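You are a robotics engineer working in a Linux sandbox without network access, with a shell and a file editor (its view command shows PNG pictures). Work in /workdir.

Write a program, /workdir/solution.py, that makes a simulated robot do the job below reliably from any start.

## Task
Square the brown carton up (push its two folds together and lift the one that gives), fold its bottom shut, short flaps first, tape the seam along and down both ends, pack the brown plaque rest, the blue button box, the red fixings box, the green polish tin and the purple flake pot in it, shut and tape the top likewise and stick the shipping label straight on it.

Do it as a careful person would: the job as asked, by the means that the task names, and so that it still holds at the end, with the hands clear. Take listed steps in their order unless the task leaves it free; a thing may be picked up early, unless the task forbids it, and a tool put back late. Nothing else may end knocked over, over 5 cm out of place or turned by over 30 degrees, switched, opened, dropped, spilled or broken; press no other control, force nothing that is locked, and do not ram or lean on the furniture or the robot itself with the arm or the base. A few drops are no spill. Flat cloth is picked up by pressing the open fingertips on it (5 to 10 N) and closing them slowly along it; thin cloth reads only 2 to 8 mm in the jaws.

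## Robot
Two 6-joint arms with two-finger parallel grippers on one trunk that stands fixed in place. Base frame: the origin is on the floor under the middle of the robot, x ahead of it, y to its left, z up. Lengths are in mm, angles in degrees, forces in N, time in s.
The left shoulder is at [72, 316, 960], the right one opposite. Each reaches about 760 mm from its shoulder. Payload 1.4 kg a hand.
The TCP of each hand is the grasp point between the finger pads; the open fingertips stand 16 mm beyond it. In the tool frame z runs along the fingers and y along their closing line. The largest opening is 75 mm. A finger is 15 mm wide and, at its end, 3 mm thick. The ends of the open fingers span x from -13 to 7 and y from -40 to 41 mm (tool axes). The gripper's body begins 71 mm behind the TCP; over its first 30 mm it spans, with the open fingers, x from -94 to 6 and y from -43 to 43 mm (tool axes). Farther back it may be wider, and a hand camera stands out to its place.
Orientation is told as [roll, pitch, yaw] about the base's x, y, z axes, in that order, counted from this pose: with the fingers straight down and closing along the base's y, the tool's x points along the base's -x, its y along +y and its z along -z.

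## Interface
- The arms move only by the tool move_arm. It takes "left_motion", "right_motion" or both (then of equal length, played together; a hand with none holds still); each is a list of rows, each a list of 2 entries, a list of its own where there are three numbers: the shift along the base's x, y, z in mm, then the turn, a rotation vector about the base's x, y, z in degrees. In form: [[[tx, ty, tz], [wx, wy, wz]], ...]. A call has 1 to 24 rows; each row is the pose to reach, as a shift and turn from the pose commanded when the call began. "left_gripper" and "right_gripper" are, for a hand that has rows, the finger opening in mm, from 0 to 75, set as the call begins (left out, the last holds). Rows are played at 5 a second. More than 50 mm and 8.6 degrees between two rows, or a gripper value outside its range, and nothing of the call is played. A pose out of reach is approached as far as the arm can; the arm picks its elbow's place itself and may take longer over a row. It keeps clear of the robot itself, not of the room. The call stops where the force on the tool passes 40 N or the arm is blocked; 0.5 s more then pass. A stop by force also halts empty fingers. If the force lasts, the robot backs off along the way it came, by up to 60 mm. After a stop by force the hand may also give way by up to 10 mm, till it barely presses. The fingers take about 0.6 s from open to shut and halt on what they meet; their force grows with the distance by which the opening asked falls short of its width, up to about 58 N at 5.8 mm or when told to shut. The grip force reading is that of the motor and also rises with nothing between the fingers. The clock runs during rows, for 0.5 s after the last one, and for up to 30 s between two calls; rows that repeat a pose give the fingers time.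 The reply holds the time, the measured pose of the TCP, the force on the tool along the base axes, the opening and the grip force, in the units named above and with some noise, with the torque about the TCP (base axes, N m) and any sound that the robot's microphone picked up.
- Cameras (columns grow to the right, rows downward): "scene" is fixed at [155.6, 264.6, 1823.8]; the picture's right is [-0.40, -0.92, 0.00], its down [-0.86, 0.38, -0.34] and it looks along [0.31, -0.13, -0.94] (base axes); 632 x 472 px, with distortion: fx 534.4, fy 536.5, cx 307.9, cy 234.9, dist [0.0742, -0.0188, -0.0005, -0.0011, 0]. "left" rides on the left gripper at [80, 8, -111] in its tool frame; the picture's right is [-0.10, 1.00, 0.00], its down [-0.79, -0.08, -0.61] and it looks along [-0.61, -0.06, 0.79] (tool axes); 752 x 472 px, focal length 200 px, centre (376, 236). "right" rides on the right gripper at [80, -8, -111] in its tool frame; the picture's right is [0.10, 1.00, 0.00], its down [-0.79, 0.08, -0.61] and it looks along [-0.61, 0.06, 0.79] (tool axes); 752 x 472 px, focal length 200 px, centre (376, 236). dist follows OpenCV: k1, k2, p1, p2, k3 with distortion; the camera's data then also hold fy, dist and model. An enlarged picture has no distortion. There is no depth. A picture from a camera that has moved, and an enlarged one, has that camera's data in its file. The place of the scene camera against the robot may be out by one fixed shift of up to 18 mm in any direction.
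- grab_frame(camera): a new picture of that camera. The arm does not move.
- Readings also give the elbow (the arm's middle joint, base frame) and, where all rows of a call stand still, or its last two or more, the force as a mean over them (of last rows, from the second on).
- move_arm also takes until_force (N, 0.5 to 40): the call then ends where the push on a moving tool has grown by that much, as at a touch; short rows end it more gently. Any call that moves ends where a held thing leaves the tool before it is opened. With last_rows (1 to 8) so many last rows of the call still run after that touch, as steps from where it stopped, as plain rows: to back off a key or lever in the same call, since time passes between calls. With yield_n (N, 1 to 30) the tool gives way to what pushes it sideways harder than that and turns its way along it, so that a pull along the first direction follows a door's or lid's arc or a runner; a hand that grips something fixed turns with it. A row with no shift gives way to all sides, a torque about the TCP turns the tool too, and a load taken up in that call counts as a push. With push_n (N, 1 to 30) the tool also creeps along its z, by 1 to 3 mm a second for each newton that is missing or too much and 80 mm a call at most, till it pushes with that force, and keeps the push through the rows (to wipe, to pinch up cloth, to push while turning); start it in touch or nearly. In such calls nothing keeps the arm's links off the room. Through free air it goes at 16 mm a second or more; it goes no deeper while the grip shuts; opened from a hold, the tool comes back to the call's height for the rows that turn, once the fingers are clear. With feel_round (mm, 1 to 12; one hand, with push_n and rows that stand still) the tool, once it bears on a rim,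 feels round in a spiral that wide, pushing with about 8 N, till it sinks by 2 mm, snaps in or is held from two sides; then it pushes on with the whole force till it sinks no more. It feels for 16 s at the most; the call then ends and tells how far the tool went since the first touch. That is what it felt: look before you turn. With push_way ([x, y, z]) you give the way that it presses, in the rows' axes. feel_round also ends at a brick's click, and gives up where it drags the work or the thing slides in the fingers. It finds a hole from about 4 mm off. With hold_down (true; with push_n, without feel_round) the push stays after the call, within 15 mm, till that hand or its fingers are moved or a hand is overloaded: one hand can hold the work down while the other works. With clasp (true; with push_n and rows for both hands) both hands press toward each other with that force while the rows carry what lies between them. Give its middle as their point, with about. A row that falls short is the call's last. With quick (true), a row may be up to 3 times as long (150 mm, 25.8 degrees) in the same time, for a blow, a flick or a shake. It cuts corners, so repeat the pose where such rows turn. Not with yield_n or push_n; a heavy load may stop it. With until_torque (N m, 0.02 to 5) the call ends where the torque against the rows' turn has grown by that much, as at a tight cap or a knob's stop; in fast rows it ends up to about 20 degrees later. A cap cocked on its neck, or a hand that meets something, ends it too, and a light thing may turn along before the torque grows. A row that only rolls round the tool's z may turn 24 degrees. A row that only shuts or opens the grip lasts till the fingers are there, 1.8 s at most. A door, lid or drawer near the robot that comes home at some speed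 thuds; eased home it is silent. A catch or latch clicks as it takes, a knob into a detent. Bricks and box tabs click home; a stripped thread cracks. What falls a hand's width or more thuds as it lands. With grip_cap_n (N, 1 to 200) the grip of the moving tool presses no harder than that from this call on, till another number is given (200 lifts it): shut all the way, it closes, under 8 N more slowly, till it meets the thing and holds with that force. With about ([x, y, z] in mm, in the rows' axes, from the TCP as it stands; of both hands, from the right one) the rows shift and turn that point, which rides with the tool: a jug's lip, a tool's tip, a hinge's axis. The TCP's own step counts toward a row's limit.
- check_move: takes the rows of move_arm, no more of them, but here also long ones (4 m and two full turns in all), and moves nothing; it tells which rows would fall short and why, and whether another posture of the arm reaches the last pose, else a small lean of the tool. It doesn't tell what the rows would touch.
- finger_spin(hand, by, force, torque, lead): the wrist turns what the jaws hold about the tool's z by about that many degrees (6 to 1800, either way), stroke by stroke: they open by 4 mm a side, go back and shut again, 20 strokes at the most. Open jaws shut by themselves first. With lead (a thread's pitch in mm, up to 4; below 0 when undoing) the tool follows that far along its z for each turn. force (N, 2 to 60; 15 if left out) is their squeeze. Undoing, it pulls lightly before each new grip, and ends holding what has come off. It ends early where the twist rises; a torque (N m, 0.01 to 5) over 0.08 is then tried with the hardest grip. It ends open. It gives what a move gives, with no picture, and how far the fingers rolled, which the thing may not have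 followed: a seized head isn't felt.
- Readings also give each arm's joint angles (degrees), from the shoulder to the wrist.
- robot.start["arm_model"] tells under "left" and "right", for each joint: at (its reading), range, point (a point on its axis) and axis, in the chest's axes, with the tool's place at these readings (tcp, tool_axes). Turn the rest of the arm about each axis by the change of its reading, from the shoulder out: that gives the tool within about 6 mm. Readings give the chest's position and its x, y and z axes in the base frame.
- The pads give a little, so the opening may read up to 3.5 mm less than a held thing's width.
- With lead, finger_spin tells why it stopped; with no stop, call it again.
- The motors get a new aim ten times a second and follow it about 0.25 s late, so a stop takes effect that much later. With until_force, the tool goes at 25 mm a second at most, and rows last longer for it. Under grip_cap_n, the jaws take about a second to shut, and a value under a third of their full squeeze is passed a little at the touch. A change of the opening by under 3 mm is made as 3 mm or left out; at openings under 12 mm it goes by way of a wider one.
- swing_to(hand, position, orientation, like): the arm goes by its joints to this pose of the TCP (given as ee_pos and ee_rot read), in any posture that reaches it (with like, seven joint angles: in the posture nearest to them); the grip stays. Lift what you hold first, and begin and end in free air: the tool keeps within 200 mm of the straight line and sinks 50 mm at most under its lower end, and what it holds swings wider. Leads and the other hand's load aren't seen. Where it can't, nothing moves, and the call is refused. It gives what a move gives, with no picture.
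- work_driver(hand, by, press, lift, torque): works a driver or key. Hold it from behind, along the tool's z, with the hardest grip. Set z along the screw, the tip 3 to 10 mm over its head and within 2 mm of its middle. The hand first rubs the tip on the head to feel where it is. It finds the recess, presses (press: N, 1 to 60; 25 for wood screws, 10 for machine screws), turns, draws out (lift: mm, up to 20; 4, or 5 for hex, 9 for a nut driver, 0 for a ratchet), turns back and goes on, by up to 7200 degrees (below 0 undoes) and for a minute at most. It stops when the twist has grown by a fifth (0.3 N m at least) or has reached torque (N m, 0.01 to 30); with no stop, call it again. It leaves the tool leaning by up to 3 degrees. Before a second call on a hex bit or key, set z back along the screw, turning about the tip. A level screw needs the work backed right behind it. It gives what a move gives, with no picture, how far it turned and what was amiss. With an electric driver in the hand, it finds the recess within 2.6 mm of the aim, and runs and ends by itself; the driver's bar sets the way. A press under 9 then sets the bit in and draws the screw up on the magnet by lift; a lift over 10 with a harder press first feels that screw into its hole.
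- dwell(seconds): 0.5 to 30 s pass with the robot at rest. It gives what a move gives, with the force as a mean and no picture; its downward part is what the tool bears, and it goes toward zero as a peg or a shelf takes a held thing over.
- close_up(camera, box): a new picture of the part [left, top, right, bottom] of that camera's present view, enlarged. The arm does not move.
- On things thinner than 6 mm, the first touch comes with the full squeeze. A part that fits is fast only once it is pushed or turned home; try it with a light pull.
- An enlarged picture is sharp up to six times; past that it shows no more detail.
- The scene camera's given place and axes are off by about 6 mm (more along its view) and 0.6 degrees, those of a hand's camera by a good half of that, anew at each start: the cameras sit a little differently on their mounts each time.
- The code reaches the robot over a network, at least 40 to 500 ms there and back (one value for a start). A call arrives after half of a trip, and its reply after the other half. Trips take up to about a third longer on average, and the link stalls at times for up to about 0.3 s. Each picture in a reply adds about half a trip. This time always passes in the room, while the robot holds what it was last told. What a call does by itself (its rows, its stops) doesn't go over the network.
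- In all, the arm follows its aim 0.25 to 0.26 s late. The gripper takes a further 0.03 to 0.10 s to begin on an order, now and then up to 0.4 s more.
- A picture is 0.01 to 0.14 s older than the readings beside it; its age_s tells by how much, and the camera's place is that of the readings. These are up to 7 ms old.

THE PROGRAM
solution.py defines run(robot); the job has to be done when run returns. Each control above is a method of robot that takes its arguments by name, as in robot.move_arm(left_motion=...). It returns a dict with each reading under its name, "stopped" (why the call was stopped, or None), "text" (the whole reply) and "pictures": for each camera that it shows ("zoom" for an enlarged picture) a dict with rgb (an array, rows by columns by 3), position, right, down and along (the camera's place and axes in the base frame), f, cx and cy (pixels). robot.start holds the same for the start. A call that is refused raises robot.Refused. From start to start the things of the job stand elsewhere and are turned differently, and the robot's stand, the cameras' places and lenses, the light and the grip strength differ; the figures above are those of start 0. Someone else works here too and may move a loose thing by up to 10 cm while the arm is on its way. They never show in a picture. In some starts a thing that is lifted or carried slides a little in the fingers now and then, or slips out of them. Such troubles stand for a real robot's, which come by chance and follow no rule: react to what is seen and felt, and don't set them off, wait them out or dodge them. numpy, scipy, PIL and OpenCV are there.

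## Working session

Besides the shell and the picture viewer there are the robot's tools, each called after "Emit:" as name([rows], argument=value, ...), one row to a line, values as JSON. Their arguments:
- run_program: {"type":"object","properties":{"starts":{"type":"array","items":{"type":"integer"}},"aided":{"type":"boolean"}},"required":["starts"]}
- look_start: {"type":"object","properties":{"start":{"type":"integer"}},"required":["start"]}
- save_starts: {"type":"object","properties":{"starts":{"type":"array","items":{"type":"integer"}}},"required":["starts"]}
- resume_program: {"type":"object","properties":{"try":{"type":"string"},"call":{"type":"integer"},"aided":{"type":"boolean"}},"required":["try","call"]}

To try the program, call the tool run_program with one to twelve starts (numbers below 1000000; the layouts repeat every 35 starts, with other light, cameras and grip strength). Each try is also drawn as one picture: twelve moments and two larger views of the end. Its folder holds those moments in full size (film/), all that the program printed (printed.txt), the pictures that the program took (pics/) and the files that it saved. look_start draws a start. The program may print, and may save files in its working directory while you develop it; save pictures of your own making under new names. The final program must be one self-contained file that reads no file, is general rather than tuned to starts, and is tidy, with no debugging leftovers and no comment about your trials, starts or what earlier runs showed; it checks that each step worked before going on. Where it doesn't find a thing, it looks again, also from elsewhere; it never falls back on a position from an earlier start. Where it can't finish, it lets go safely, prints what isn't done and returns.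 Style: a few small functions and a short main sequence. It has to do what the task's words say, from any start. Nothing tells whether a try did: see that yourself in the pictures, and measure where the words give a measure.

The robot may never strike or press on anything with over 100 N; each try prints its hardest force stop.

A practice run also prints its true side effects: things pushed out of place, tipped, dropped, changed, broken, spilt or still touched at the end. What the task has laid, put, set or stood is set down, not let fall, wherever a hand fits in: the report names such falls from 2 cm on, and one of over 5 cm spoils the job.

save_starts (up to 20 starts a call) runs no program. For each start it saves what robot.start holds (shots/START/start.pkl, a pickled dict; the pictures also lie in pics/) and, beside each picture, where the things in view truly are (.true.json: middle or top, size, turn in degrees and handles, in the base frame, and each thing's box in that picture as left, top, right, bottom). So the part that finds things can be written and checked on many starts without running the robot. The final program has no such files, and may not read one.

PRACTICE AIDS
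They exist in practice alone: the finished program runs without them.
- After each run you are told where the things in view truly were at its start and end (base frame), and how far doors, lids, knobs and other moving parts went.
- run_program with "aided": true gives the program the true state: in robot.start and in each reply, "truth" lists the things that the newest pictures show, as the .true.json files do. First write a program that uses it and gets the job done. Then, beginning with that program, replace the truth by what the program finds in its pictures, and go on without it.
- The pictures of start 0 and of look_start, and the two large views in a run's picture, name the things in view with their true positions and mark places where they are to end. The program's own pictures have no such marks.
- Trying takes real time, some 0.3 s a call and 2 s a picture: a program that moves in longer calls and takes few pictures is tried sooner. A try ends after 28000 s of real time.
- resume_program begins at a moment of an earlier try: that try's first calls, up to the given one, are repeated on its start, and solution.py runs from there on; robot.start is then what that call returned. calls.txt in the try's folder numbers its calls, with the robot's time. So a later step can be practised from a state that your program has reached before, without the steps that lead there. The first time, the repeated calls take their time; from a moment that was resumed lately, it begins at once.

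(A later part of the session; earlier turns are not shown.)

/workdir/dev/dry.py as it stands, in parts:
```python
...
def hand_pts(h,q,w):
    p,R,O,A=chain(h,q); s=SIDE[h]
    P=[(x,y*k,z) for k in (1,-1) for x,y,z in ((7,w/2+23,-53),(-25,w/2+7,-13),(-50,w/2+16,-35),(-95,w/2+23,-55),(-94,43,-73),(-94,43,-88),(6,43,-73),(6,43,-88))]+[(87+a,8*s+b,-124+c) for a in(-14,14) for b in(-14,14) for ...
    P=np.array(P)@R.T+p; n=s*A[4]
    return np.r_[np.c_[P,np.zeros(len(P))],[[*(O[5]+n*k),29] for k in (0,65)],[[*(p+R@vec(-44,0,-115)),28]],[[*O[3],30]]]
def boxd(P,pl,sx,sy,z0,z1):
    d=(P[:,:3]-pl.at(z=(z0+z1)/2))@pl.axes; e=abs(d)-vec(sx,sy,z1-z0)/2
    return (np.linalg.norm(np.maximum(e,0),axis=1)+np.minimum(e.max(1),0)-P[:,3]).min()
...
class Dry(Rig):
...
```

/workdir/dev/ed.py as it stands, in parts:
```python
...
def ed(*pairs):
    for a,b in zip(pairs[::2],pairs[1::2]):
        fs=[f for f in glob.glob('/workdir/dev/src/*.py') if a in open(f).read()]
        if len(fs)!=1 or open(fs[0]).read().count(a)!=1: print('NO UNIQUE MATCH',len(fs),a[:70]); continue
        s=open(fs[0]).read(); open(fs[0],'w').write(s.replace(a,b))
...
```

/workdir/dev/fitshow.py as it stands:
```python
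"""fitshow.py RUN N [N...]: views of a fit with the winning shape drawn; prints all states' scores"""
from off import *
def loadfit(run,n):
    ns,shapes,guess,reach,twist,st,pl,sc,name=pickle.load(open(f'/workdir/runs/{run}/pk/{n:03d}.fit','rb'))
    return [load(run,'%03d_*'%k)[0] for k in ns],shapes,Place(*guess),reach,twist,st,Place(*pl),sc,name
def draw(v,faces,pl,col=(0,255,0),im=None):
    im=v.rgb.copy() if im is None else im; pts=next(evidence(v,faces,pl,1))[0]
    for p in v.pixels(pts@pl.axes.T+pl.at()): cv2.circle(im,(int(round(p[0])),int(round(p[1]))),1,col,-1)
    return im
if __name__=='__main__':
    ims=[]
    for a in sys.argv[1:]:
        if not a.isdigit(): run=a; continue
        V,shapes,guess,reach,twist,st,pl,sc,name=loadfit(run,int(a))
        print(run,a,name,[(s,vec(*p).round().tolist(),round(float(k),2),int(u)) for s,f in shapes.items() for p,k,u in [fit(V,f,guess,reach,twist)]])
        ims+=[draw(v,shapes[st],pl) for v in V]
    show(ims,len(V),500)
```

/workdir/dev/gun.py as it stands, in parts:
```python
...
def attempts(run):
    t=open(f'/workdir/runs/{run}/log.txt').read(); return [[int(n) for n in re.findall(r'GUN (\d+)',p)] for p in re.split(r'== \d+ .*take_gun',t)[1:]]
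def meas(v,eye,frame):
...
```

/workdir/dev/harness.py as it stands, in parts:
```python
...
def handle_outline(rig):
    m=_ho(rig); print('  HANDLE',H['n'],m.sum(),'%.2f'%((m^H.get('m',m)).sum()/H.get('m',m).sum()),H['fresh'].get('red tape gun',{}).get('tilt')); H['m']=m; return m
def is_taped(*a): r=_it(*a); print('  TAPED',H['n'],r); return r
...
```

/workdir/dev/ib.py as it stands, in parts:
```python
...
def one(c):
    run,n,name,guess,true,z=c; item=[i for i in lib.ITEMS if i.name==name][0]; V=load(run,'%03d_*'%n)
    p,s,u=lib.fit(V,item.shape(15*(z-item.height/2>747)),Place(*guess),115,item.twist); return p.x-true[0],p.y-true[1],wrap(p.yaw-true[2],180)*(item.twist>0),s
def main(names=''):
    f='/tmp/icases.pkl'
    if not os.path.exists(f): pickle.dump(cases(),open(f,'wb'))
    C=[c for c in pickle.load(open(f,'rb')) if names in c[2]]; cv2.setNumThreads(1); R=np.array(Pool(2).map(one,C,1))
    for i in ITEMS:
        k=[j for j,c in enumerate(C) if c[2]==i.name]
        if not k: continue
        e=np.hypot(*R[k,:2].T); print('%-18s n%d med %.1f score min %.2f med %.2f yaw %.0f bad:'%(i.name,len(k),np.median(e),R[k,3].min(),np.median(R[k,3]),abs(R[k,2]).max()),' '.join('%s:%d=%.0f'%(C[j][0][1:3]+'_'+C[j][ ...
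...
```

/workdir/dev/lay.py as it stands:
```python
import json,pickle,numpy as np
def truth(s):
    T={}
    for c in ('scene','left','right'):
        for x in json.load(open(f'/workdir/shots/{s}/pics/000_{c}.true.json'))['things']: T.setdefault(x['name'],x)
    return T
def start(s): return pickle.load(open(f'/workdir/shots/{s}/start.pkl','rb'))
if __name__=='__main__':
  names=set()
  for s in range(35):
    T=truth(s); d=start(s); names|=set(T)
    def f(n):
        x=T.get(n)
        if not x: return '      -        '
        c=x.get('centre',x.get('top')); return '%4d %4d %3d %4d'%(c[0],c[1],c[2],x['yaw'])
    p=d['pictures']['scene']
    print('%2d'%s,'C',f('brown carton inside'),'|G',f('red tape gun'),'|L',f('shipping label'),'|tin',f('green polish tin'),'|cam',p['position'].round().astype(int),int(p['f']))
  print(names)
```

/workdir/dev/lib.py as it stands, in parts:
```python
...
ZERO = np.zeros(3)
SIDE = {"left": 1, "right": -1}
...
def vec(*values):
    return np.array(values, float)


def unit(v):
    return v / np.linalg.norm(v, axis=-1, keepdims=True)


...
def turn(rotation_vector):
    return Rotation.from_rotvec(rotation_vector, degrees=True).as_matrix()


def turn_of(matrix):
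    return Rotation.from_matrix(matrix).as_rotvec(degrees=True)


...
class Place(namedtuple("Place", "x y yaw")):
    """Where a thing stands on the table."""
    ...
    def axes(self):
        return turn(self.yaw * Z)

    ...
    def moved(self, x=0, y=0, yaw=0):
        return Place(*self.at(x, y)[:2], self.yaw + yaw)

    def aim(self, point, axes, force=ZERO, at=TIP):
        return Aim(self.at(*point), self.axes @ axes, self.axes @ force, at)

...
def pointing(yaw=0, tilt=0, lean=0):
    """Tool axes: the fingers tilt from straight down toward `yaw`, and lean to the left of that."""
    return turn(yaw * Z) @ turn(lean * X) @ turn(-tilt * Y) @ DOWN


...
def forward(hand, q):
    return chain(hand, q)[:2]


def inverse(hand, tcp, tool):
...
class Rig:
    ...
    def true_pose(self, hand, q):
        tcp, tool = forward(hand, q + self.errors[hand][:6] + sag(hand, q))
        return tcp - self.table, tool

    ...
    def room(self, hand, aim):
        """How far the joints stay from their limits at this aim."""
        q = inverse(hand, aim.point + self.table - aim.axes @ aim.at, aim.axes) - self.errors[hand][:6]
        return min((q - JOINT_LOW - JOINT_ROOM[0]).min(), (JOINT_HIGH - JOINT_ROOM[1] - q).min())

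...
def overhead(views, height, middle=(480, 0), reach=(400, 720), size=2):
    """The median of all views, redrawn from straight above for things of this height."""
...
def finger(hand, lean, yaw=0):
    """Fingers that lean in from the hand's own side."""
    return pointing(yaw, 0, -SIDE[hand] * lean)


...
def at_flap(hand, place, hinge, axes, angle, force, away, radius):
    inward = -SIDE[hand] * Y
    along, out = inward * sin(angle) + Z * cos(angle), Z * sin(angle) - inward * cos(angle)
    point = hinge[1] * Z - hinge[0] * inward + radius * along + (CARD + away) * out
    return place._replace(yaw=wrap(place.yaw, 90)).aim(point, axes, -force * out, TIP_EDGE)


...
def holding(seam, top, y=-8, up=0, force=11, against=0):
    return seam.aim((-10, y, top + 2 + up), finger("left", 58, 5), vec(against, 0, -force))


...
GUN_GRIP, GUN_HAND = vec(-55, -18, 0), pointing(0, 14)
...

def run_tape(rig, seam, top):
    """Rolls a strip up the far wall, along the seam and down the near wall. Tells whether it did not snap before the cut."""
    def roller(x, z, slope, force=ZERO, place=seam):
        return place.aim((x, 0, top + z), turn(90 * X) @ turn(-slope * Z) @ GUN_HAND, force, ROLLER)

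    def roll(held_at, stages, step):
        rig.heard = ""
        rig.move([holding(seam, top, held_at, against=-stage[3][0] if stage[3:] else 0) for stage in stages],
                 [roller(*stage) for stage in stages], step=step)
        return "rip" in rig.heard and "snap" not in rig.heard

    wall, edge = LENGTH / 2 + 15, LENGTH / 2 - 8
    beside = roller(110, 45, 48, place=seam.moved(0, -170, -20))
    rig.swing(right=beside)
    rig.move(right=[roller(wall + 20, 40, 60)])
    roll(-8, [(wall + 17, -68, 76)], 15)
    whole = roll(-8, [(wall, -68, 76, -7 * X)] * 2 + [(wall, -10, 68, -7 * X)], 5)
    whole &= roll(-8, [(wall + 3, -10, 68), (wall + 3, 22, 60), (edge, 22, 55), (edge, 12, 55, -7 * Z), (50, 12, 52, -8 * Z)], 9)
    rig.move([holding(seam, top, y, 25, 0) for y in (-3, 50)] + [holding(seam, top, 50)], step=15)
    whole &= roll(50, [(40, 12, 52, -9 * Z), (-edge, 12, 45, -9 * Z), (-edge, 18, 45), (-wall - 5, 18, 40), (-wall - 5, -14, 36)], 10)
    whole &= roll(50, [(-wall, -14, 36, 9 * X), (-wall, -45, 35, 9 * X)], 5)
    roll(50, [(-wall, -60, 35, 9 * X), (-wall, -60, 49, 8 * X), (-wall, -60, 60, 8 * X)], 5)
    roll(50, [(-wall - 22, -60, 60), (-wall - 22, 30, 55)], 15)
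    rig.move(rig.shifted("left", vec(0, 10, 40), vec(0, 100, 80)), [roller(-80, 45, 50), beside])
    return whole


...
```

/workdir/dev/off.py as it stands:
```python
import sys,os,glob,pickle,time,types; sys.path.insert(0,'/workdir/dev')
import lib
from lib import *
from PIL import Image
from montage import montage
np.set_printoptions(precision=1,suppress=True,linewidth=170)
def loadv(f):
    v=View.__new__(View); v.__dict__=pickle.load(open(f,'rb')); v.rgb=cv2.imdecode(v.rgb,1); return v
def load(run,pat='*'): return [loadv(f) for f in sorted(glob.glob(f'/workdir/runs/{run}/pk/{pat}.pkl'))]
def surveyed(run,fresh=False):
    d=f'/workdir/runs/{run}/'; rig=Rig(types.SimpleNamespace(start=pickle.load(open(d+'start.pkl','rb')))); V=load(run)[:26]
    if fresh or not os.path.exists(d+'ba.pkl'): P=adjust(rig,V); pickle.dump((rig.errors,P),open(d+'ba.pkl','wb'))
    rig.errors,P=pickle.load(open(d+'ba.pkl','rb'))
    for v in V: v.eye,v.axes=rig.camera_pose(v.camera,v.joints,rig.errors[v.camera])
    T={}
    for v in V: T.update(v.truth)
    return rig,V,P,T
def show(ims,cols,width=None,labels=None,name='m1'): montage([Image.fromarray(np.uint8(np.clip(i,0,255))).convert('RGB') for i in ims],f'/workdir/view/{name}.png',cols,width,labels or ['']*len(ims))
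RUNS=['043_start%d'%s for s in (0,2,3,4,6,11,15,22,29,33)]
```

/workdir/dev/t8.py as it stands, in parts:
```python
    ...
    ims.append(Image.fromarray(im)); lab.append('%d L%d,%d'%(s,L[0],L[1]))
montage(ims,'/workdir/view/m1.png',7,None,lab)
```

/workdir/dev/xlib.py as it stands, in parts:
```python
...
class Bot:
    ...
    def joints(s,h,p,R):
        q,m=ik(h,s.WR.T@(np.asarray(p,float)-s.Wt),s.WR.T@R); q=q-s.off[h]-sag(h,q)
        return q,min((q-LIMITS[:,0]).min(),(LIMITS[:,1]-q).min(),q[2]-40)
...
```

```bash
cd /workdir; ./G 070_start10 230 262 | cut -c1-170; cd dev; cat > /tmp/b.py <<'E'
import sys; sys.path.insert(0,'/workdir/dev')
from ib import *
C=[c for c in pickle.load(open('/tmp/icases.pkl','rb')) if 'plaque' in c[2] and not (c[0]=='072_start13' and c[1]>243)]
ims=[]
for run,n,name,guess,true,z in C:
    v=load(run,'%03d_*'%n)[0]; o=overhead([v],39,true[:2],(90,90),.6); im=o.rgb.astype(np.uint8).copy()
    M=cv2.getRotationMatrix2D((150,150),-true[2],1); im=cv2.warpAffine(im,M,(300,300)); cv2.putText(im,run[1:3]+'_'+run[9:],(3,15),0,.5,(255,0,0)); ims.append(im[20:280,60:240])
ims+=[ims[0]*0]*(-len(ims)%9); cv2.imwrite('/workdir/view/m1.png',np.vstack([np.hstack(ims[i:i+9]) for i in range(0,len(ims),9)])[...,::-1])
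E
python /tmp/b.py
```

```text
SEE 232 t501 carton -40 [421.3 77.8 1.1] off [-1.7 -1.2 -1.1] s0.81 cpu3 true [444 57 792] yaw -92 tilt 90 bt1 lt-38 rt-37 rw88
== 232 t501 real 750 take_item
 . 233 t508 take_item:1184 l [510 488 231] e[5 0 1] F[-5 -2 -2] w75
SEE 235 t508 green polish tin lying [592. 526.5 0. ] off [31.5 15.8 0. ] s0.88 cpu0 true [607.0, 484.0, 766.0] yaw 37.0 tilt 0
 . 236 t510 take_item:1184 l [536 500 232] e[-1 -3 2] F[2 1 2] w75
SEE 238 t510 green polish tin lying [566. 517.5 0. ] off [-26. -9. 0.] s1.06 cpu0 true [607.0, 484.0, 766.0] yaw 37.0 tilt 0
 . 239 t513 take_item:1195 l [560 516 92] e[-6 -2 2] F[-1 -1 1] w75
 . 240 t515 take_item:1196 l [565 515 33] e[-1 -2 3] F[0 0 2] w75
 . 241 t518 take_item:1197 l [566 517 32] e[0 -1 2] F[0 0 1] w53
 . 242 t520 put_item:1211 l [576 524 246] e[10 7 6] F[-3 -1 -2] w53
 . 243 t524 put_item:1212 l [418 -2 237] e[7 1 -1] F[0 -1 -1] w53
 . 244 t526 put_item:1213 l [393 -1 47] e[-6 2 0] F[0 0 0] w53
 . 245 t528 put_item:1214 l [397 -4 27] e[-1 -1 5] F[-2 2 8] w53
 . 246 t530 put_item:1215 l [398 -4 24] e[-1 -2 2] F[0 1 2] w61
 . 247 t533 put_item:1216 l [416 -6 244] e[5 -4 -3] F[0 0 -1] w61
 . 248 t536 stand_back:566 l [330 346 369] e[0 2 -1] F[1 2 2] w61 r [329 -200 369] e[-1 -3 -1] F[0 0 0] w0
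SEE 251 t536 carton -40 [422.5 80.8 1.3] off [1.2 3. 0.2] s0.74 cpu2 true [444 56 792] yaw -92 tilt 90 bt1 lt-38 rt-37 rw88
== 251 t536 real 781 take_item
 . 252 t542 take_item:1184 l [539 420 229] e[6 -1 -1] F[-4 0 -2] w67
SEE 254 t542 purple flake pot lying [634.2 447.8 0. ] off [43.5 12.5 0. ] s0.98 cpu0 true [633.0, 407.0, 774.0] yaw 37.0 tilt 0
 . 255 t544 take_item:1184 l [575 432 228] e[-1 -1 -2] F[-5 -1 -1] w67
SEE 257 t544 purple flake pot lying [597.1 442.3 0. ] off [-37.1 -5.6 0. ] s1.44 cpu0 true [633.0, 407.0, 774.0] yaw 37.0 tilt 0
 . 258 t546 take_item:1184 l [542 428 227] e[3 1 -3] F[6 1 2] w67
SEE 260 t546 purple flake pot lying [598.2 442.9 0. ] off [1.2 0.6 0. ] s1.36 cpu0 true [633.0, 407.0, 774.0] yaw 37.0 tilt 0
 . 261 t550 take_item:1195 l [599 445 95] e[1 2 3] F[-7 -1 -1] w67
 . 262 t553 take_item:1196 l [597 443 34] e[-2 0 2] F[2 1 2] w67
```

View /workdir/view/m1.png

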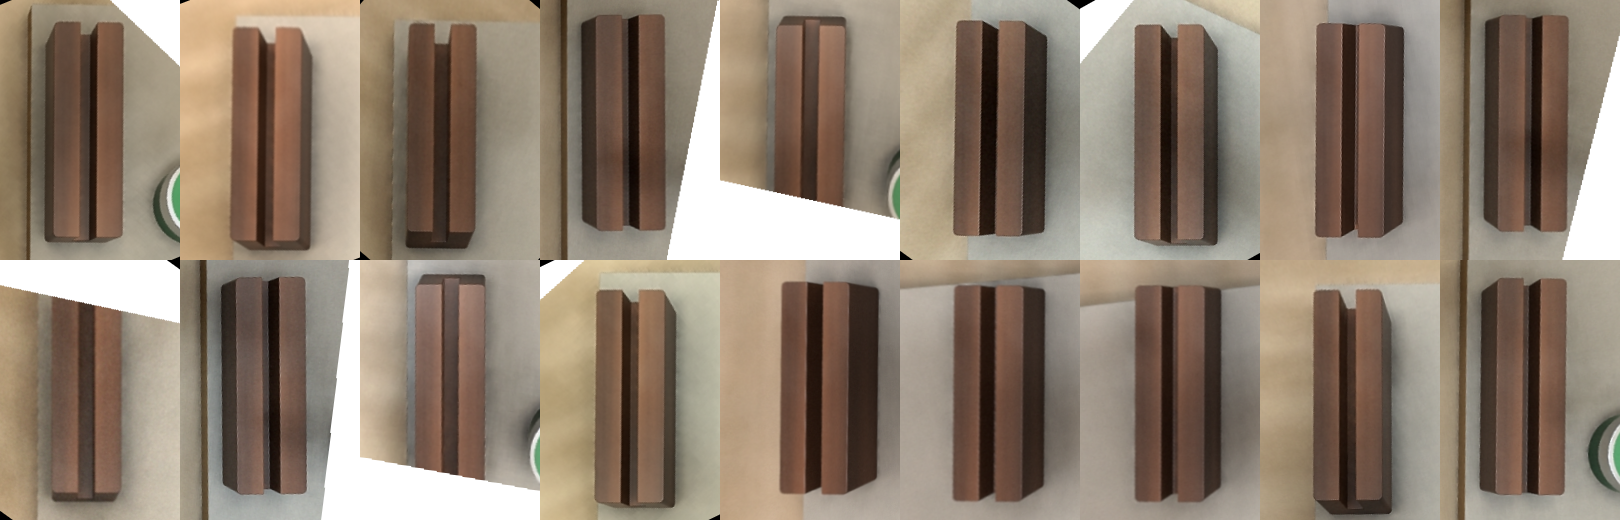

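```bash
cd /workdir/dev; ls ../runs/070_start10/pics | sed -n '1,4p;200,203p'; grep -n "grab_frame\|close_up" ../runs/070_start10/calls.txt | head -3; cat > /tmp/c.py <<'E'
import sys; sys.path.insert(0,'/workdir/dev')
from ib import *
import json
for run in ['070_start10','072_start9','072_start13','072_start17','072_start6']:
    f=sorted(glob.glob(f'/workdir/runs/{run}/state_*.pkl'))[0]; d=pickle.load(open(f,'rb'))[0]
    P=sorted(glob.glob(f'/workdir/runs/{run}/pk/*.pkl')); J=sorted(j for j in glob.glob(f'/workdir/runs/{run}/pics/*.json') if 'true' not in j)[-len(P):]
    E=[]
    for p,j in zip(P,J):
        v=pickle.load(open(p,'rb')); c=json.load(open(j))
        if v['camera']=='scene': continue
        tcp,tool=forward(v['camera'],v['joints']); eye,fr=d['mount'][v['camera']]
        A=Rotation.from_matrix(np.column_stack([c[k] for k in('right','down','along')])).as_matrix()
        E.append((np.linalg.norm(turn_of(A@(tool@fr).T)),np.linalg.norm(tcp+tool@eye-c['position']),v['n']))
    E=np.array(sorted(E)[::-1]); print(run,len(E),'med',np.median(E[:,:2],0).round(2).tolist(),E[:5].round(1).tolist(), {h:d['errors'][h][:6] for h in SIDE})
E
python /tmp/c.py; python fitshow.py 070_start10 254 257
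```

```text
000_left.json
000_left.png
000_right.json
000_right.png
260_zoom.png
266_zoom.json
266_zoom.png
267_zoom.json
4:4 5.6 s grab_frame
5:5 5.9 s grab_frame
7:7 10.3 s grab_frame
070_start10 142 med [0.25, 0.98] [[1.9, 4.5, 235.0], [1.5, 4.6, 158.0], [1.3, 3.6, 405.0], [1.2, 3.8, 130.0], [1.1, 3.7, 379.0]] {'left': array([-4.1,  0. ,  0.5,  7.7, -1. ,  0.8]), 'right': array([ 3.1, -0.7,  0. , -0.2, -0.7,  2.3])}
072_start9 117 med [0.18, 1.05] [[0.6, 2.6, 297.0], [0.4, 2.1, 17.0], [0.4, 1.0, 459.0], [0.4, 1.3, 182.0], [0.3, 1.7, 304.0]] {'left': array([ 0.3,  0.2, -0.2,  0.1,  2.3,  1.8]), 'right': array([ 0.9,  0.2, -0.4, -1.1,  0.7,  0.7])}
072_start13 75 med [0.13, 0.79] [[0.4, 0.7, 51.0], [0.4, 1.3, 106.0], [0.3, 0.6, 227.0], [0.3, 0.7, 160.0], [0.3, 1.5, 123.0]] {'left': array([ 0.6,  0.4, -0.3,  0.3,  2.3, -1.3]), 'right': array([ 0.9,  0.3, -0.1, -0.6,  1.9,  4.3])}
072_start17 131 med [0.16, 1.0] [[0.4, 1.4, 553.0], [0.4, 1.6, 234.0], [0.3, 1.8, 215.0], [0.3, 1.1, 381.0], [0.3, 1.0, 202.0]] {'left': array([-0.5, -0.1, -0.3,  1.7, -1.7,  0.2]), 'right': array([ 0.1,  0.2, -0.6,  1.5,  0.2, -4.1])}
072_start6 139 med [0.2, 1.18] [[0.6, 2.0, 463.0], [0.6, 1.2, 51.0], [0.5, 0.9, 410.0], [0.4, 1.8, 233.0], [0.4, 2.4, 20.0]] {'left': array([ 1.7, -0.4, -0.4, -4.3,  1.4,  2.4]), 'right': array([-1.4, -0.4,  0.1, -2.3, -0.7,  3.2])}
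070_start10 254 purple flake pot [('lying', [634.0, 448.0, 0.0], 0.98, 70)]
070_start10 257 purple flake pot [('lying', [597.0, 442.0, 0.0], 1.44, 100)]
```

View /workdir/view/m1.png

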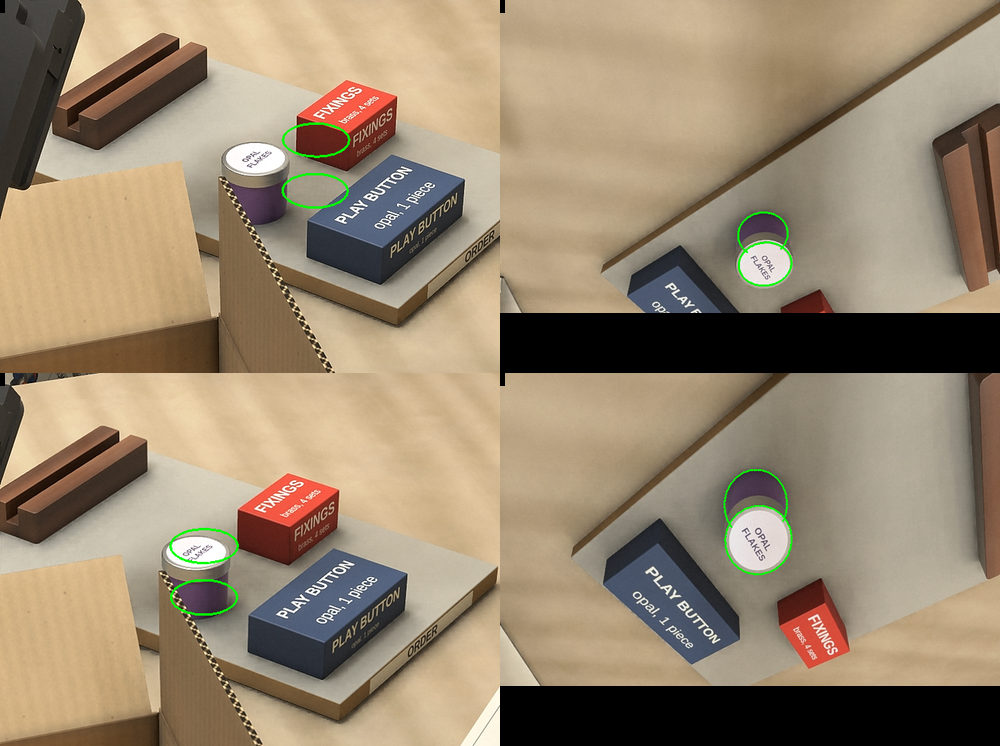

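```bash
cd /workdir/dev; cat > /tmp/d.py <<'E'
import sys; sys.path.insert(0,'/workdir/dev')
from ib import *
C=pickle.load(open('/tmp/icases.pkl','rb'))
for c in C:
    if c[0]=='070_start10' or c[0]=='072_start6': print(c[0],c[1],c[2][:6],load(c[0],'%03d_*'%c[1])[0].joints,np.round(one(c),1))
print(np.sort([load(c[0],'%03d_*'%c[1])[0].joints[2] for c in C]).round()[::6])
E
python /tmp/d.py; cat ../runs/070_start10/pics/260_zoom.json; sed -n '232,238p' ../runs/070_start10/calls.txt
```

```text
070_start10 235 green  [-18.7  42.3  42.8  65.4  90.3  -1.8] [32.7 16.4 -0.   1.5]
070_start10 238 green  [-18.9  43.3  42.3  59.4  90.5  -1. ] [ 6.7  7.3 -0.   1.4]
070_start10 254 purple [-10.1  42.4  43.3  63.8  90.4  -1.6] [44.5 13.1 -0.   1.7]
070_start10 257 purple [-10.4  43.7  43.4  55.   90.6  -1.2] [ 7.3  7.4 -0.   2. ]
070_start10 260 purple [-10.9  42.4  44.2  61.9  90.6  -1.3] [ 8.5  8.1 -0.   2. ]
070_start10 276 brown  [-27.4  41.5  45.4  60.9  90.1  -1.8] [-0.2  7.  -0.3  2.1]
070_start10 292 blue b [-3.4 43.1 45.4 50.9 90.3 -1.5] [41.6  6.2 -1.2  1.8]
070_start10 295 blue b [-3.7 45.3 44.6 41.7 90.6 -1.2] [10.1  6.8 -0.5  1.6]
070_start10 298 blue b [-3.7 43.5 44.4 50.1 90.6 -1.3] [12.3  6.8 -0.5  2.1]
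070_start10 314 red fi [-13.8  45.5  44.   42.5  90.3  -1.7] [34.8 12.6 -0.5  1.8]
070_start10 317 red fi [-14.2  48.3  42.8  34.2  90.4  -1.3] [ 6.6  7.  -0.5  1.4]
070_start10 320 red fi [-14.4  46.4  43.6  39.7  90.5  -1.2] [ 8.9  8.7 -0.5  1.6]
[ 42.  43.  44.  44.  44.  44.  44.  44.  45.  45.  46.  47.  52.  56.  63.  69.  77.  92.  95. 102.]
{"position": [252.2, -326.8, 1149.6], "right": [-0.8099, 0.5804, -0.0846], "down": [0.0268, 0.1806, 0.9831], "along": [0.5859, 0.794, -0.1619], "f": 470.7, "cx": 290.0, "cy": 556.3, "age_s": 0.037}232 501.6 s close_up
233 507.6 s move_arm
234 507.8 s close_up
235 508.1 s close_up
236 509.7 s move_arm
237 509.9 s close_up
238 510.2 s close_up
```

```bash
cd /workdir/dev
cat > /tmp/e.py <<'E'
import sys; sys.path.insert(0,'/workdir/dev'); sys.argv=sys.argv[:1]
from dry import *
rig=Dry(types.SimpleNamespace(start=lay.start(0)))
for f in sorted(glob.glob('/workdir/runs/07[02]*')):
    s=sorted(glob.glob(f+'/state_*'))[0]; d,b,*_=pickle.load(open(s,'rb')); print(f[-7:],'free %.0f'%(d['obstacles'][-1,0]+15),np.round(b['taping'])[:2],end=' | ')
print()
def ev(top,seam,tau,far=76,near=36):
    GH=pointing(0,tau); RO=(vec(142,-47,0)-GUN_GRIP)@GH; out=[]
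    for x,z,sl in [(152,-68,far),(138,22,60),(-112,12,45),(-140,-14,near),(-135,-60,near),(-157,-60,60)]:
        a=seam.aim((x,0,top+z),turn(90*X)@turn(-sl*Z)@GH,ZERO,RO); q=inverse('right',a.point+rig.table-a.axes@a.at,a.axes); P=hand_pts('right',q,22); P[:,2]-=740
        out.append((rig.room('right',a),boxd(P,Place(0,0,0),280,800,100,160)))
    c=seam.moved(yaw=-90)
    L=[rig.room('left',holding(seam,top,y)) for y in (-8,50)]+[rig.room(h,at_flap(h,c,(85,top-2),finger(h,58,12*SIDE[h]),an,0,0,57)) for h in SIDE for an in (0,90)]
    return np.array(out),min(L)
for top in (107,190):
  for tau in (14,):
    for x in (425,445,470,495):
        R=[]
        for y in (-70,-45,-20,10,40):
            for yaw in (-15,-8,0,4,9,15,22):
                o,l=ev(top,Place(x,y,yaw),tau); R.append((min(o[:,0].min(),l,(o[:,1].min()-15)/2),y,yaw,o[:,0].round().tolist(),round(o[:,1].min()),round(l)))
        R.sort(reverse=True); print(top,tau,x,*['%.0f y%d yaw%d %s g%d L%d |'%r for r in R[:2]+[r for r in R if r[1:3]==(-45,9)]])
E
python /tmp/e.py | sed 's/\.0//g'
```

```text
_start0 free 738 [445. -45.] | _start1 free 722 [445. -45.] | start10 free 708 [445. -27.] | start11 free 855 [466. -45.] | start13 free 687 [445. -45.] | start14 free 712 [445. -45.] | start19 free 714 [445. -45.] | _start2 free 659 [445. -45.] | _start3 free 680 [445. -45.] | start33 free 658 [445. -41.] | _start5 free 644 [445. -45.] | _start7 free 701 [445. -45.] | start12 free 679 [445. -45.] | start13 free 686 [445. -45.] | start15 free 627 [437. -45.] | start16 free 636 [445. -45.] | start17 free 767 [445. -45.] | start18 free 731 [445. -45.] | _start2 free 665 [445. -45.] | start20 free 722 [445. -45.] | _start4 free 766 [445. -45.] | _start6 free 891 [445. -45.] | _start8 free 901 [445. -45.] | _start9 free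 687 [445. -45.] | 
107 14 425 -13 y-70 yaw9 [-2, 5, 5, -8, -13, 5] g5 L23 | -23 y40 yaw9 [-10, -6, -10, -5, -23, -21] g5 L26 | -25 y-45 yaw9 [5, 7, 6, -12, -25, 2] g5 L23 |
107 14 445 -18 y-45 yaw9 [-18, 6, 10, -8, -10, 6] g5 L23 | -19 y-20 yaw9 [-10, 8, 1, -8, -19, -6] g5 L24 | -18 y-45 yaw9 [-18, 6, 10, -8, -10, 6] g5 L23 |
107 14 470 -19 y-45 yaw4 [-10, 5, -1, -7, -19, -9] g14 L24 | -20 y10 yaw4 [-10, -6, -9, -5, -17, -20] g11 L26 | -30 y-45 yaw9 [-30, 6, 8, -3, -4, 7] g24 L23 |
107 14 495 -17 y-45 yaw0 [-14, -1, -6, -3, -17, -16] g14 L25 | -19 y-20 yaw0 [-12, -5, -9, -4, -16, -19] g14 L26 | -30 y-45 yaw9 [-30, 0, 7, 3, 2, 7] g47 L15 |
190 14 425 -7 y-70 yaw4 [6, 7, 2, 2, -7, -5] g58 L23 | -9 y-20 yaw9 [-9, 6, -1, 0, -5, -9] g67 L24 | -17 y-45 yaw9 [-17, 7, 7, 5, -4, 2] g67 L20 |
190 14 445 -11 y-70 yaw4 [-11, 7, 4, 4, -5, -2] g75 L22 | -12 y-45 yaw4 [-4, 4, -3, -1, -5, -12] g75 L24 | -30 y-45 yaw9 [-30, 6, 10, 7, -1, 6] g84 L17 |
190 14 470 -12 y-70 yaw0 [-12, 4, -3, -1, -4, -12] g89 L24 | -18 y-45 yaw0 [-6, -2, -7, -4, -4, -18] g89 L25 | -30 y-45 yaw9 [-30, -7, 8, 10, 3, 7] g91 L12 |
190 14 495 -23 y-70 yaw-8 [-13, -8, -11, -7, -6, -23] g91 L8 | -25 y-45 yaw-8 [-17, -11, -13, -8, -8, -25] g90 L9 | -30 y-45 yaw9 [-30, -30, 7, 8, 8, 7] g101 L-4 |
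```

```bash
cd /workdir/dev; cat > /tmp/f.py <<'E'
import sys; sys.path.insert(0,'/workdir/dev')
from ib import *
import re
run=sys.argv[1]
d=pickle.load(open(sorted(glob.glob(f'/workdir/runs/{run}/state_*.pkl'))[0],'rb'))[0]; rig=Rig.__new__(Rig); rig.__dict__=d
L=open(f'/workdir/runs/{run}/log.txt').read().split('\n'); k=0
for i,l in enumerate(L):
    if 'GUN' in l and 'run_tape' in L[i-1]:
        n=int(l.split()[1]); v=pickle.load(open(glob.glob(f'/workdir/runs/{run}/pk/{n:03d}_*.pkl')[0],'rb')); g=v['truth'].get('red tape gun'); k+=1
        if k==1: print(g)
        if k>24: break
        p,R=rig.true_pose('right',v['joints']); G=R@GUN_HAND.T
        print(n,(L[i-2].split('heard:')[1][:-2] if 'heard' in L[i-2] else '').ljust(18),re.sub(' +',' ',L[i-1].split(' r ')[1]),'q',v['joints'].round(),'slope %.0f yaw %.0f roll %.0f'%(np.degrees(np.arctan2(-G[2,0],G[2,1])),np.degrees(np.arctan2(G[0,2],-G[1,2])),np.degrees(np.arcsin(G[2,2]))),g and (g['centre'],g['yaw'],g['tilt']))
E
python /tmp/f.py 070_start7 | sed 's/\. / /g; s/  */ /g'
```

```text
{'name': 'red tape gun', 'centre': [515.0, -221.0, 1108.0], 'size': [307.0, 125.0, 58.0], 'yaw': -12.0, 'tilt': 88, 'foot_top_z': [953.0, 1264.0], 'handles': [[440.0, -205.0, 1165.0]]}
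145 [ 589 -235 233] e[ 1 -10 -2] F[-3 2 -5] w22 q [-12 18 88 41 15 82.] slope 48 yaw -11 roll 3 ([515.0, -221.0, 1108.0], -12.0, 88)
147 [596 -15 239] e[-6 -4 9] F[-1 0 -3] w22 q [11 45 43 55 14 98.] slope 59 yaw 9 roll -0 ([548.0, -24.0, 1135.0], 11.0, 91)
149 [597 -14 142] e[-2 -2 9] F[-3 -1 -3] w22 q [ 11 55 44 48 14 106.] slope 71 yaw 7 roll -1 ([578.0, -20.0, 1029.0], 11.0, 92)
151 rip [583 -17 174] e[ 0 -2 -6] F[ 6 2 -6] w22 q [11 51 43 57 15 98.] slope 68 yaw 9 roll 1 ([558.0, -22.0, 1061.0], 8.0, 90)
153 rip, rip [512 -30 199] e[14 0 -3] F[ 4 -2 5] w22 q [ 11 15 102 21 14 92.] slope 49 yaw 11 roll 1 ([442.0, -43.0, 1077.0], 11.0, 91)Traceback (most recent call last):
  File "/tmp/f.py", line 13, in <module>
    print(n,(L[i-2].split('heard:')[1][:-2] if 'heard' in L[i-2] else '').ljust(18),re.sub(' +',' ',L[i-1].split(' r ')[1]),'q',v['joints'].round(),'slope %.0f yaw %.0f roll %.0f'%(np.degrees(np.arctan2(-G[2,0],G[2,1])),np.degrees(np.arctan2(G[0,2],-G[1,2])),np.degrees(np.arcsin(G[2,2]))),g and (g['centre'],g['yaw'],g['tilt']))
                                                                                                    ~~~~~~~~~~~~~~~~~~~^^^
IndexError: list index out of range
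```

```bash
cd /workdir/dev; sed -i "s/if 'GUN' in l and 'run_tape' in L\[i-1\]:/if 'GUN' in l and 'run_tape' in L[i-1] and ' r [' in L[i-1]:/; s/g and (g\['centre'\],g\['yaw'\],g\['tilt'\]))/g and 'TRUE slope %.0f yaw %d tilt %d'%(sl(g),g['yaw'],g['tilt']))/; s/^run=sys.argv\[1\]/run=sys.argv[1]\ndef sl(g):\n    h=vec(*g['handles'][0])-g['centre']; return np.degrees(np.arctan2(h[2],np.hypot(*h[:2])))+11/; s/if k==1: print(g)/if k%11 not in (3,4,5,6,7,8,9): continue/" /tmp/f.py; for s in 7 0; do python /tmp/f.py 070_start$s | sed 's/\. / /g; s/  */ /g'; done; grep -n "wall" src_bak_070/4_steps.py | sed -n '5,20p' | cut -c1-170
```

```text
149 [597 -14 142] e[-2 -2 9] F[-3 -1 -3] w22 q [ 11 55 44 48 14 106.] slope 71 yaw 7 roll -1 TRUE slope 70 yaw 11 tilt 92
151 rip [583 -17 174] e[ 0 -2 -6] F[ 6 2 -6] w22 q [11 51 43 57 15 98.] slope 68 yaw 9 roll 1 TRUE slope 66 yaw 8 tilt 90
153 rip, rip [512 -30 199] e[14 0 -3] F[ 4 -2 5] w22 q [ 11 15 102 21 14 92.] slope 49 yaw 11 roll 1 TRUE slope 46 yaw 11 tilt 91
157 rip, rip, rip [307 -66 190] e[-5 -1 14] F[ 1 -1 -2] w22 q [ 14 -40 154 11 17 99.] slope 42 yaw 10 roll 0 TRUE slope 41 yaw 11 tilt 91
159 [306 -65 173] e[-5 -1 -3] F[-1 -2 -2] w22 q [ 14 -39 158 6 17 99.] slope 42 yaw 10 roll 0 TRUE slope 41 yaw 11 tilt 91
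161 rip, rip [322 -69 151] e[ 6 -5 6] F[-7 -2 -1] w22 q [ 14 -33 163 -6 18 99.] slope 40 yaw 9 roll 0 TRUE slope 41 yaw 10 tilt 91
163 snap [324 -60 146] e[ 8 4 16] F[-10 0 -3] w22 q [ 13 -17 144 11 14 102.] slope 58 yaw 10 roll -1 TRUE slope 61 yaw 14 tilt 92
377 [598 -16 57] e[-1 -1 7] F[-7 0 -4] w22 q [10 65 43 49 14 97.] slope 72 yaw 9 roll -0 TRUE slope 71 yaw 10 tilt 90
379 rip [579 -20 88] e[-3 -2 -9] F[11 0 -4] w22 q [11 56 51 54 14 88.] slope 68 yaw 11 roll 1 TRUE slope 66 yaw 9 tilt 89
381 rip, rip [506 -34 116] e[ 7 1 -3] F[4 0 4] w22 q [ 10 23 110 11 13 87.] slope 50 yaw 12 roll 0 TRUE slope 48 yaw 12 tilt 91
385 rip, rip, rip [306 -75 105] e[-6 -3 12] F[ 0 -1 -2] w22 q [ 11 -25 167 -9 14 91.] slope 42 yaw 11 roll 0 TRUE slope 41 yaw 11 tilt 91
387 [306 -75 88] e[-6 -3 -5] F[ 0 -1 -3] w22 q [ 11 -19 170 -17 14 91.] slope 42 yaw 11 roll 0 TRUE slope 41 yaw 11 tilt 91
389 rip, rip, snap, rip [321 -75 62] e[ 4 -4 0] F[-9 -2 -1] w22 q [ 10 -3 169 -28 13 86.] slope 42 yaw 11 roll 0 TRUE slope 43 yaw 12 tilt 90
391 rip, snap [327 -64 67] e[10 7 20] F[-12 0 -1] w23 q [ 10 0 151 -3 11 92.] slope 58 yaw 12 roll -2 TRUE slope 63 yaw 18 tilt 93
149 [598 -24 141] e[ 1 -2 8] F[-7 0 -4] w22 q [ 10 55 43 48 14 104.] slope 71 yaw 6 roll 0 TRUE slope 71 yaw 6 tilt 90
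151 rip [579 -25 174] e[ 0 -1 -6] F[ 5 0 -6] w22 q [11 48 48 53 15 98.] slope 68 yaw 8 roll 1 TRUE slope 67 yaw 4 tilt 89
153 rip, rip [508 -35 201] e[13 2 -1] F[ 2 -1 4] w22 q [ 11 12 106 13 15 95.] slope 48 yaw 9 roll 0 TRUE slope 47 yaw 9 tilt 90
157 rip, rip, rip [304 -66 200] e[-3 -2 24] F[ 3 -1 -3] w22 q [ 17 -45 155 6 20 104.] slope 41 yaw 8 roll 0 TRUE slope 41 yaw 8 tilt 90
159 [302 -67 171] e[-6 -3 -5] F[ 1 -1 -2] w22 q [ 17 -44 161 1 20 104.] slope 42 yaw 8 roll 0 TRUE slope 41 yaw 8 tilt 90
161 rip, rip [318 -67 151] e[ 6 -4 6] F[-6 -3 -1] w22 q [ 16 -38 166 -14 21 104.] slope 39 yaw 7 roll 0 TRUE slope 40 yaw 7 tilt 90
163 snap [319 -60 146] e[ 6 3 16] F[-12 -2 -3] w22 q [ 14 -21 148 3 15 108.] slope 58 yaw 9 roll -1 TRUE slope 61 yaw 10 tilt 91
370 [594 -17 58] e[-2 0 8] F[-1 -1 -3] w22 q [10 64 44 48 13 94.] slope 72 yaw 10 roll -0 TRUE slope 72 yaw 9 tilt 90
372 rip [578 -22 88] e[-1 -1 -9] F[ 8 2 -6] w22 q [11 57 50 54 14 86.] slope 69 yaw 11 roll 2 TRUE slope 67 yaw 7 tilt 89
374 rip, rip [506 -36 117] e[11 1 -2] F[2 2 2] w22 q [ 10 22 112 9 12 84.] slope 49 yaw 12 roll 1 TRUE slope 47 yaw 11 tilt 90
378 rip, rip, rip [306 -77 113] e[-3 -2 20] F[ 1 -1 -3] w22 q [ 10 -28 166 -3 12 86.] slope 42 yaw 11 roll 0 TRUE slope 42 yaw 10 tilt 90
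380 [305 -75 90] e[-4 0 -3] F[ 0 -2 -3] w22 q [ 10 -21 170 -16 12 87.] slope 42 yaw 11 roll 0 TRUE slope 41 yaw 11 tilt 90
382 rip, rip [321 -78 64] e[ 7 -3 2] F[-6 -2 -1] w22 q [ 9 -6 169 -25 11 82.] slope 41 yaw 11 roll 0 TRUE slope 42 yaw 11 tilt 90
384 snap, rip, snap [323 -67 64] e[ 9 7 17] F[-13 -3 1] w22 q [ 10 -1 152 -3 10 88.] slope 58 yaw 12 roll -2 TRUE slope 62 yaw 15 tilt 92
291:    """Rolls a strip up the far wall, along the seam and down the near wall. Tells whether it did not snap before the cut."""
301:    wall, edge = LENGTH / 2 + 15, LENGTH / 2 - 8
304:    rig.move(right=[roller(wall + 20, 40, 60)])
305:    roll(-8, [(wall + 17, -57, 73)], 15)
306:    whole = roll(-8, [(wall, -57, 73, -7 * X), (wall, -10, 68, -7 * X)], 5)
307:    whole &= roll(-8, [(wall + 3, -10, 68), (wall + 3, 18, 60), (edge, 20, 55), (edge, 12, 55, -7 * Z), (50, 12, 52, -8 * Z)], 9)
309:    whole &= roll(50, [(40, 12, 52, -9 * Z), (-edge, 12, 45, -9 * Z), (-edge, 18, 45), (-wall - 5, 18, 40), (-wall - 5, -14, 40)], 10)
310:    whole &= roll(50, [(-wall, -14, 40, 8 * X), (-wall, -45, 39, 8 * X)], 5)
311:    roll(50, [(-wall, -60, 39, 8 * X), (-wall, -60, 49, 8 * X), (-wall, -60, 60, 8 * X)], 5)
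312:    roll(50, [(-wall - 22, -60, 60), (-wall - 22, 30, 55)], 15)
```

```bash
cd /workdir/dev; cat wall.py; python wall.py 072 4:355 8:361 9:349 12:340 15:424 6:463 18:338 9:144 6:143 17:151; cd ..; ./L TAPED | tr '\n' ' ' | sed 's/  */ /g; s/TAPED//g'
```

```text
"""wall.py RUNPREFIX start:fitN[:floor] ...: near wall and top of the carton redrawn from the right camera"""
from off import *
ims=[];tops=[];L=[]
for a in sys.argv[2:]:
    r,n=a.split(':'); n=int(n); run=sys.argv[1]+'_start'+r
    v=load(run,'%03d_*'%n)[0]
    ns,shapes,guess,reach,twist,st,pl,sc,name=pickle.load(open(f'/workdir/runs/{run}/pk/{n:03d}.fit','rb'))
    top=list(shapes.values())[0][0][0][0,2]+4
    s=Place(*pl).moved(yaw=90); Yy=np.arange(90,-90,-.75)
    g=np.array([[s.at(x,y,top) for y in Yy] for x in np.arange(130,-124,-1.5)]+[[s.at(-124,y,top+z) for y in Yy] for z in np.arange(0,-100,-.75)])
    im=sample(v.rgb,v.pixels(g)); im[170::13,:6]=255; ims.append(im); L.append(a)
show(ims,min(6,len(ims)),240,L)
## 072_start2  180 True ## 072_start4  158 True  430 True ## 072_start6  262 True ## 072_start8  165 True ## 072_start9  145 True ## 072_start12  144 True ## 072_start13  189 True ## 072_start15  151 True ## 072_start16  165 True ## 072_start17  189 True ## 072_start18  151 True ## 072_start20 16:54:50 
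```

View /workdir/view/m1.png

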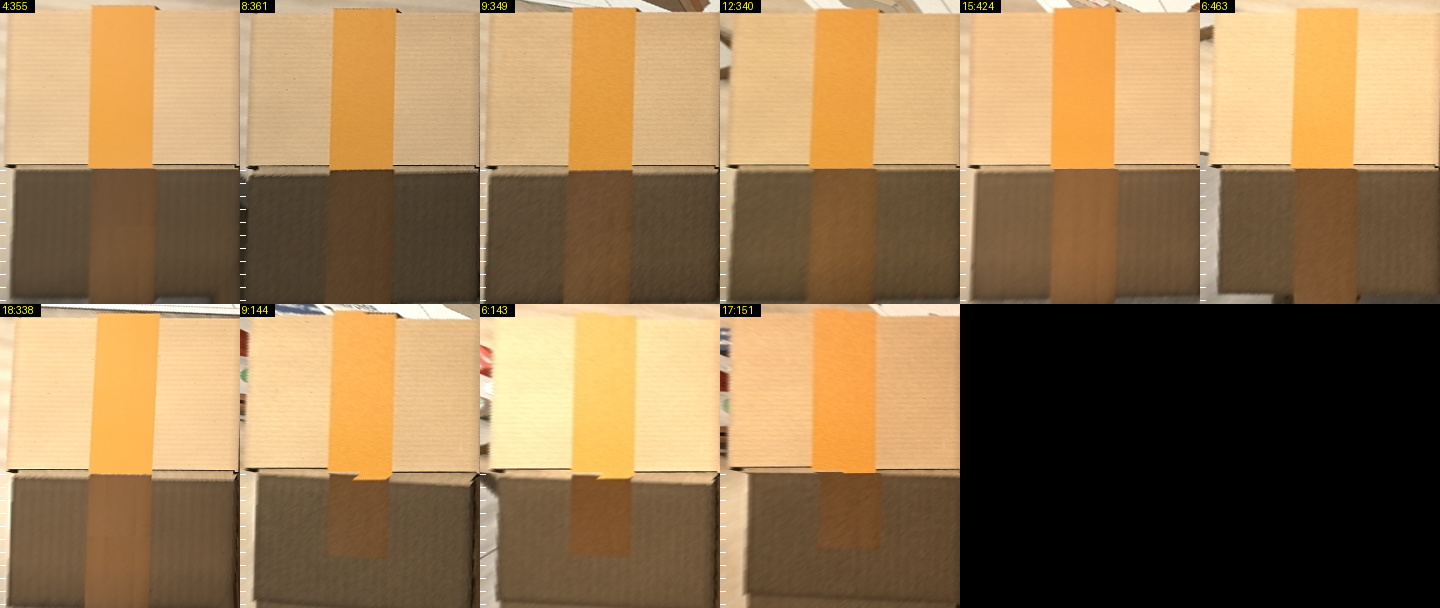

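```bash
cd /workdir/dev; cat > /tmp/g.py <<'E'
import sys; sys.path.insert(0,'/workdir/dev')
from ib import *
best=[]
for run in ['072_start15','072_start16','072_start2']:
  for f in sorted(glob.glob(f'/workdir/runs/{run}/pk/*.pkl'))[26:]:
    v=pickle.load(open(f,'rb')); p=vec(730,-40,130); d=(p-v['eye'])@v['axes']
    if d[2]<50: continue
    u=d[:2]/d[2]*v['focal']+v['centre']
    if (u>120).all() and (u<v['size']-120).all(): best.append((v['focal'][0]/d[2]*abs(unit(p-v['eye'])@unit(vec(1,0,-.53))),run,v['n']))
best.sort(reverse=True); print(best[:8])
show([load(r,'%03d_*'%n)[0].rgb for _,r,n in best[:4]],2,900)
E
python /tmp/g.py
```

```text
[(np.float64(0.6042392264275224), '072_start16', 106), (np.float64(0.5996221839427495), '072_start16', 98), (np.float64(0.5954726294469189), '072_start16', 91), (np.float64(0.5952291362112903), '072_start15', 92), (np.float64(0.5796068454775682), '072_start2', 99), (np.float64(0.5566624805540461), '072_start15', 72), (np.float64(0.539720380274273), '072_start2', 68), (np.float64(0.522680370243627), '072_start16', 79)]
```

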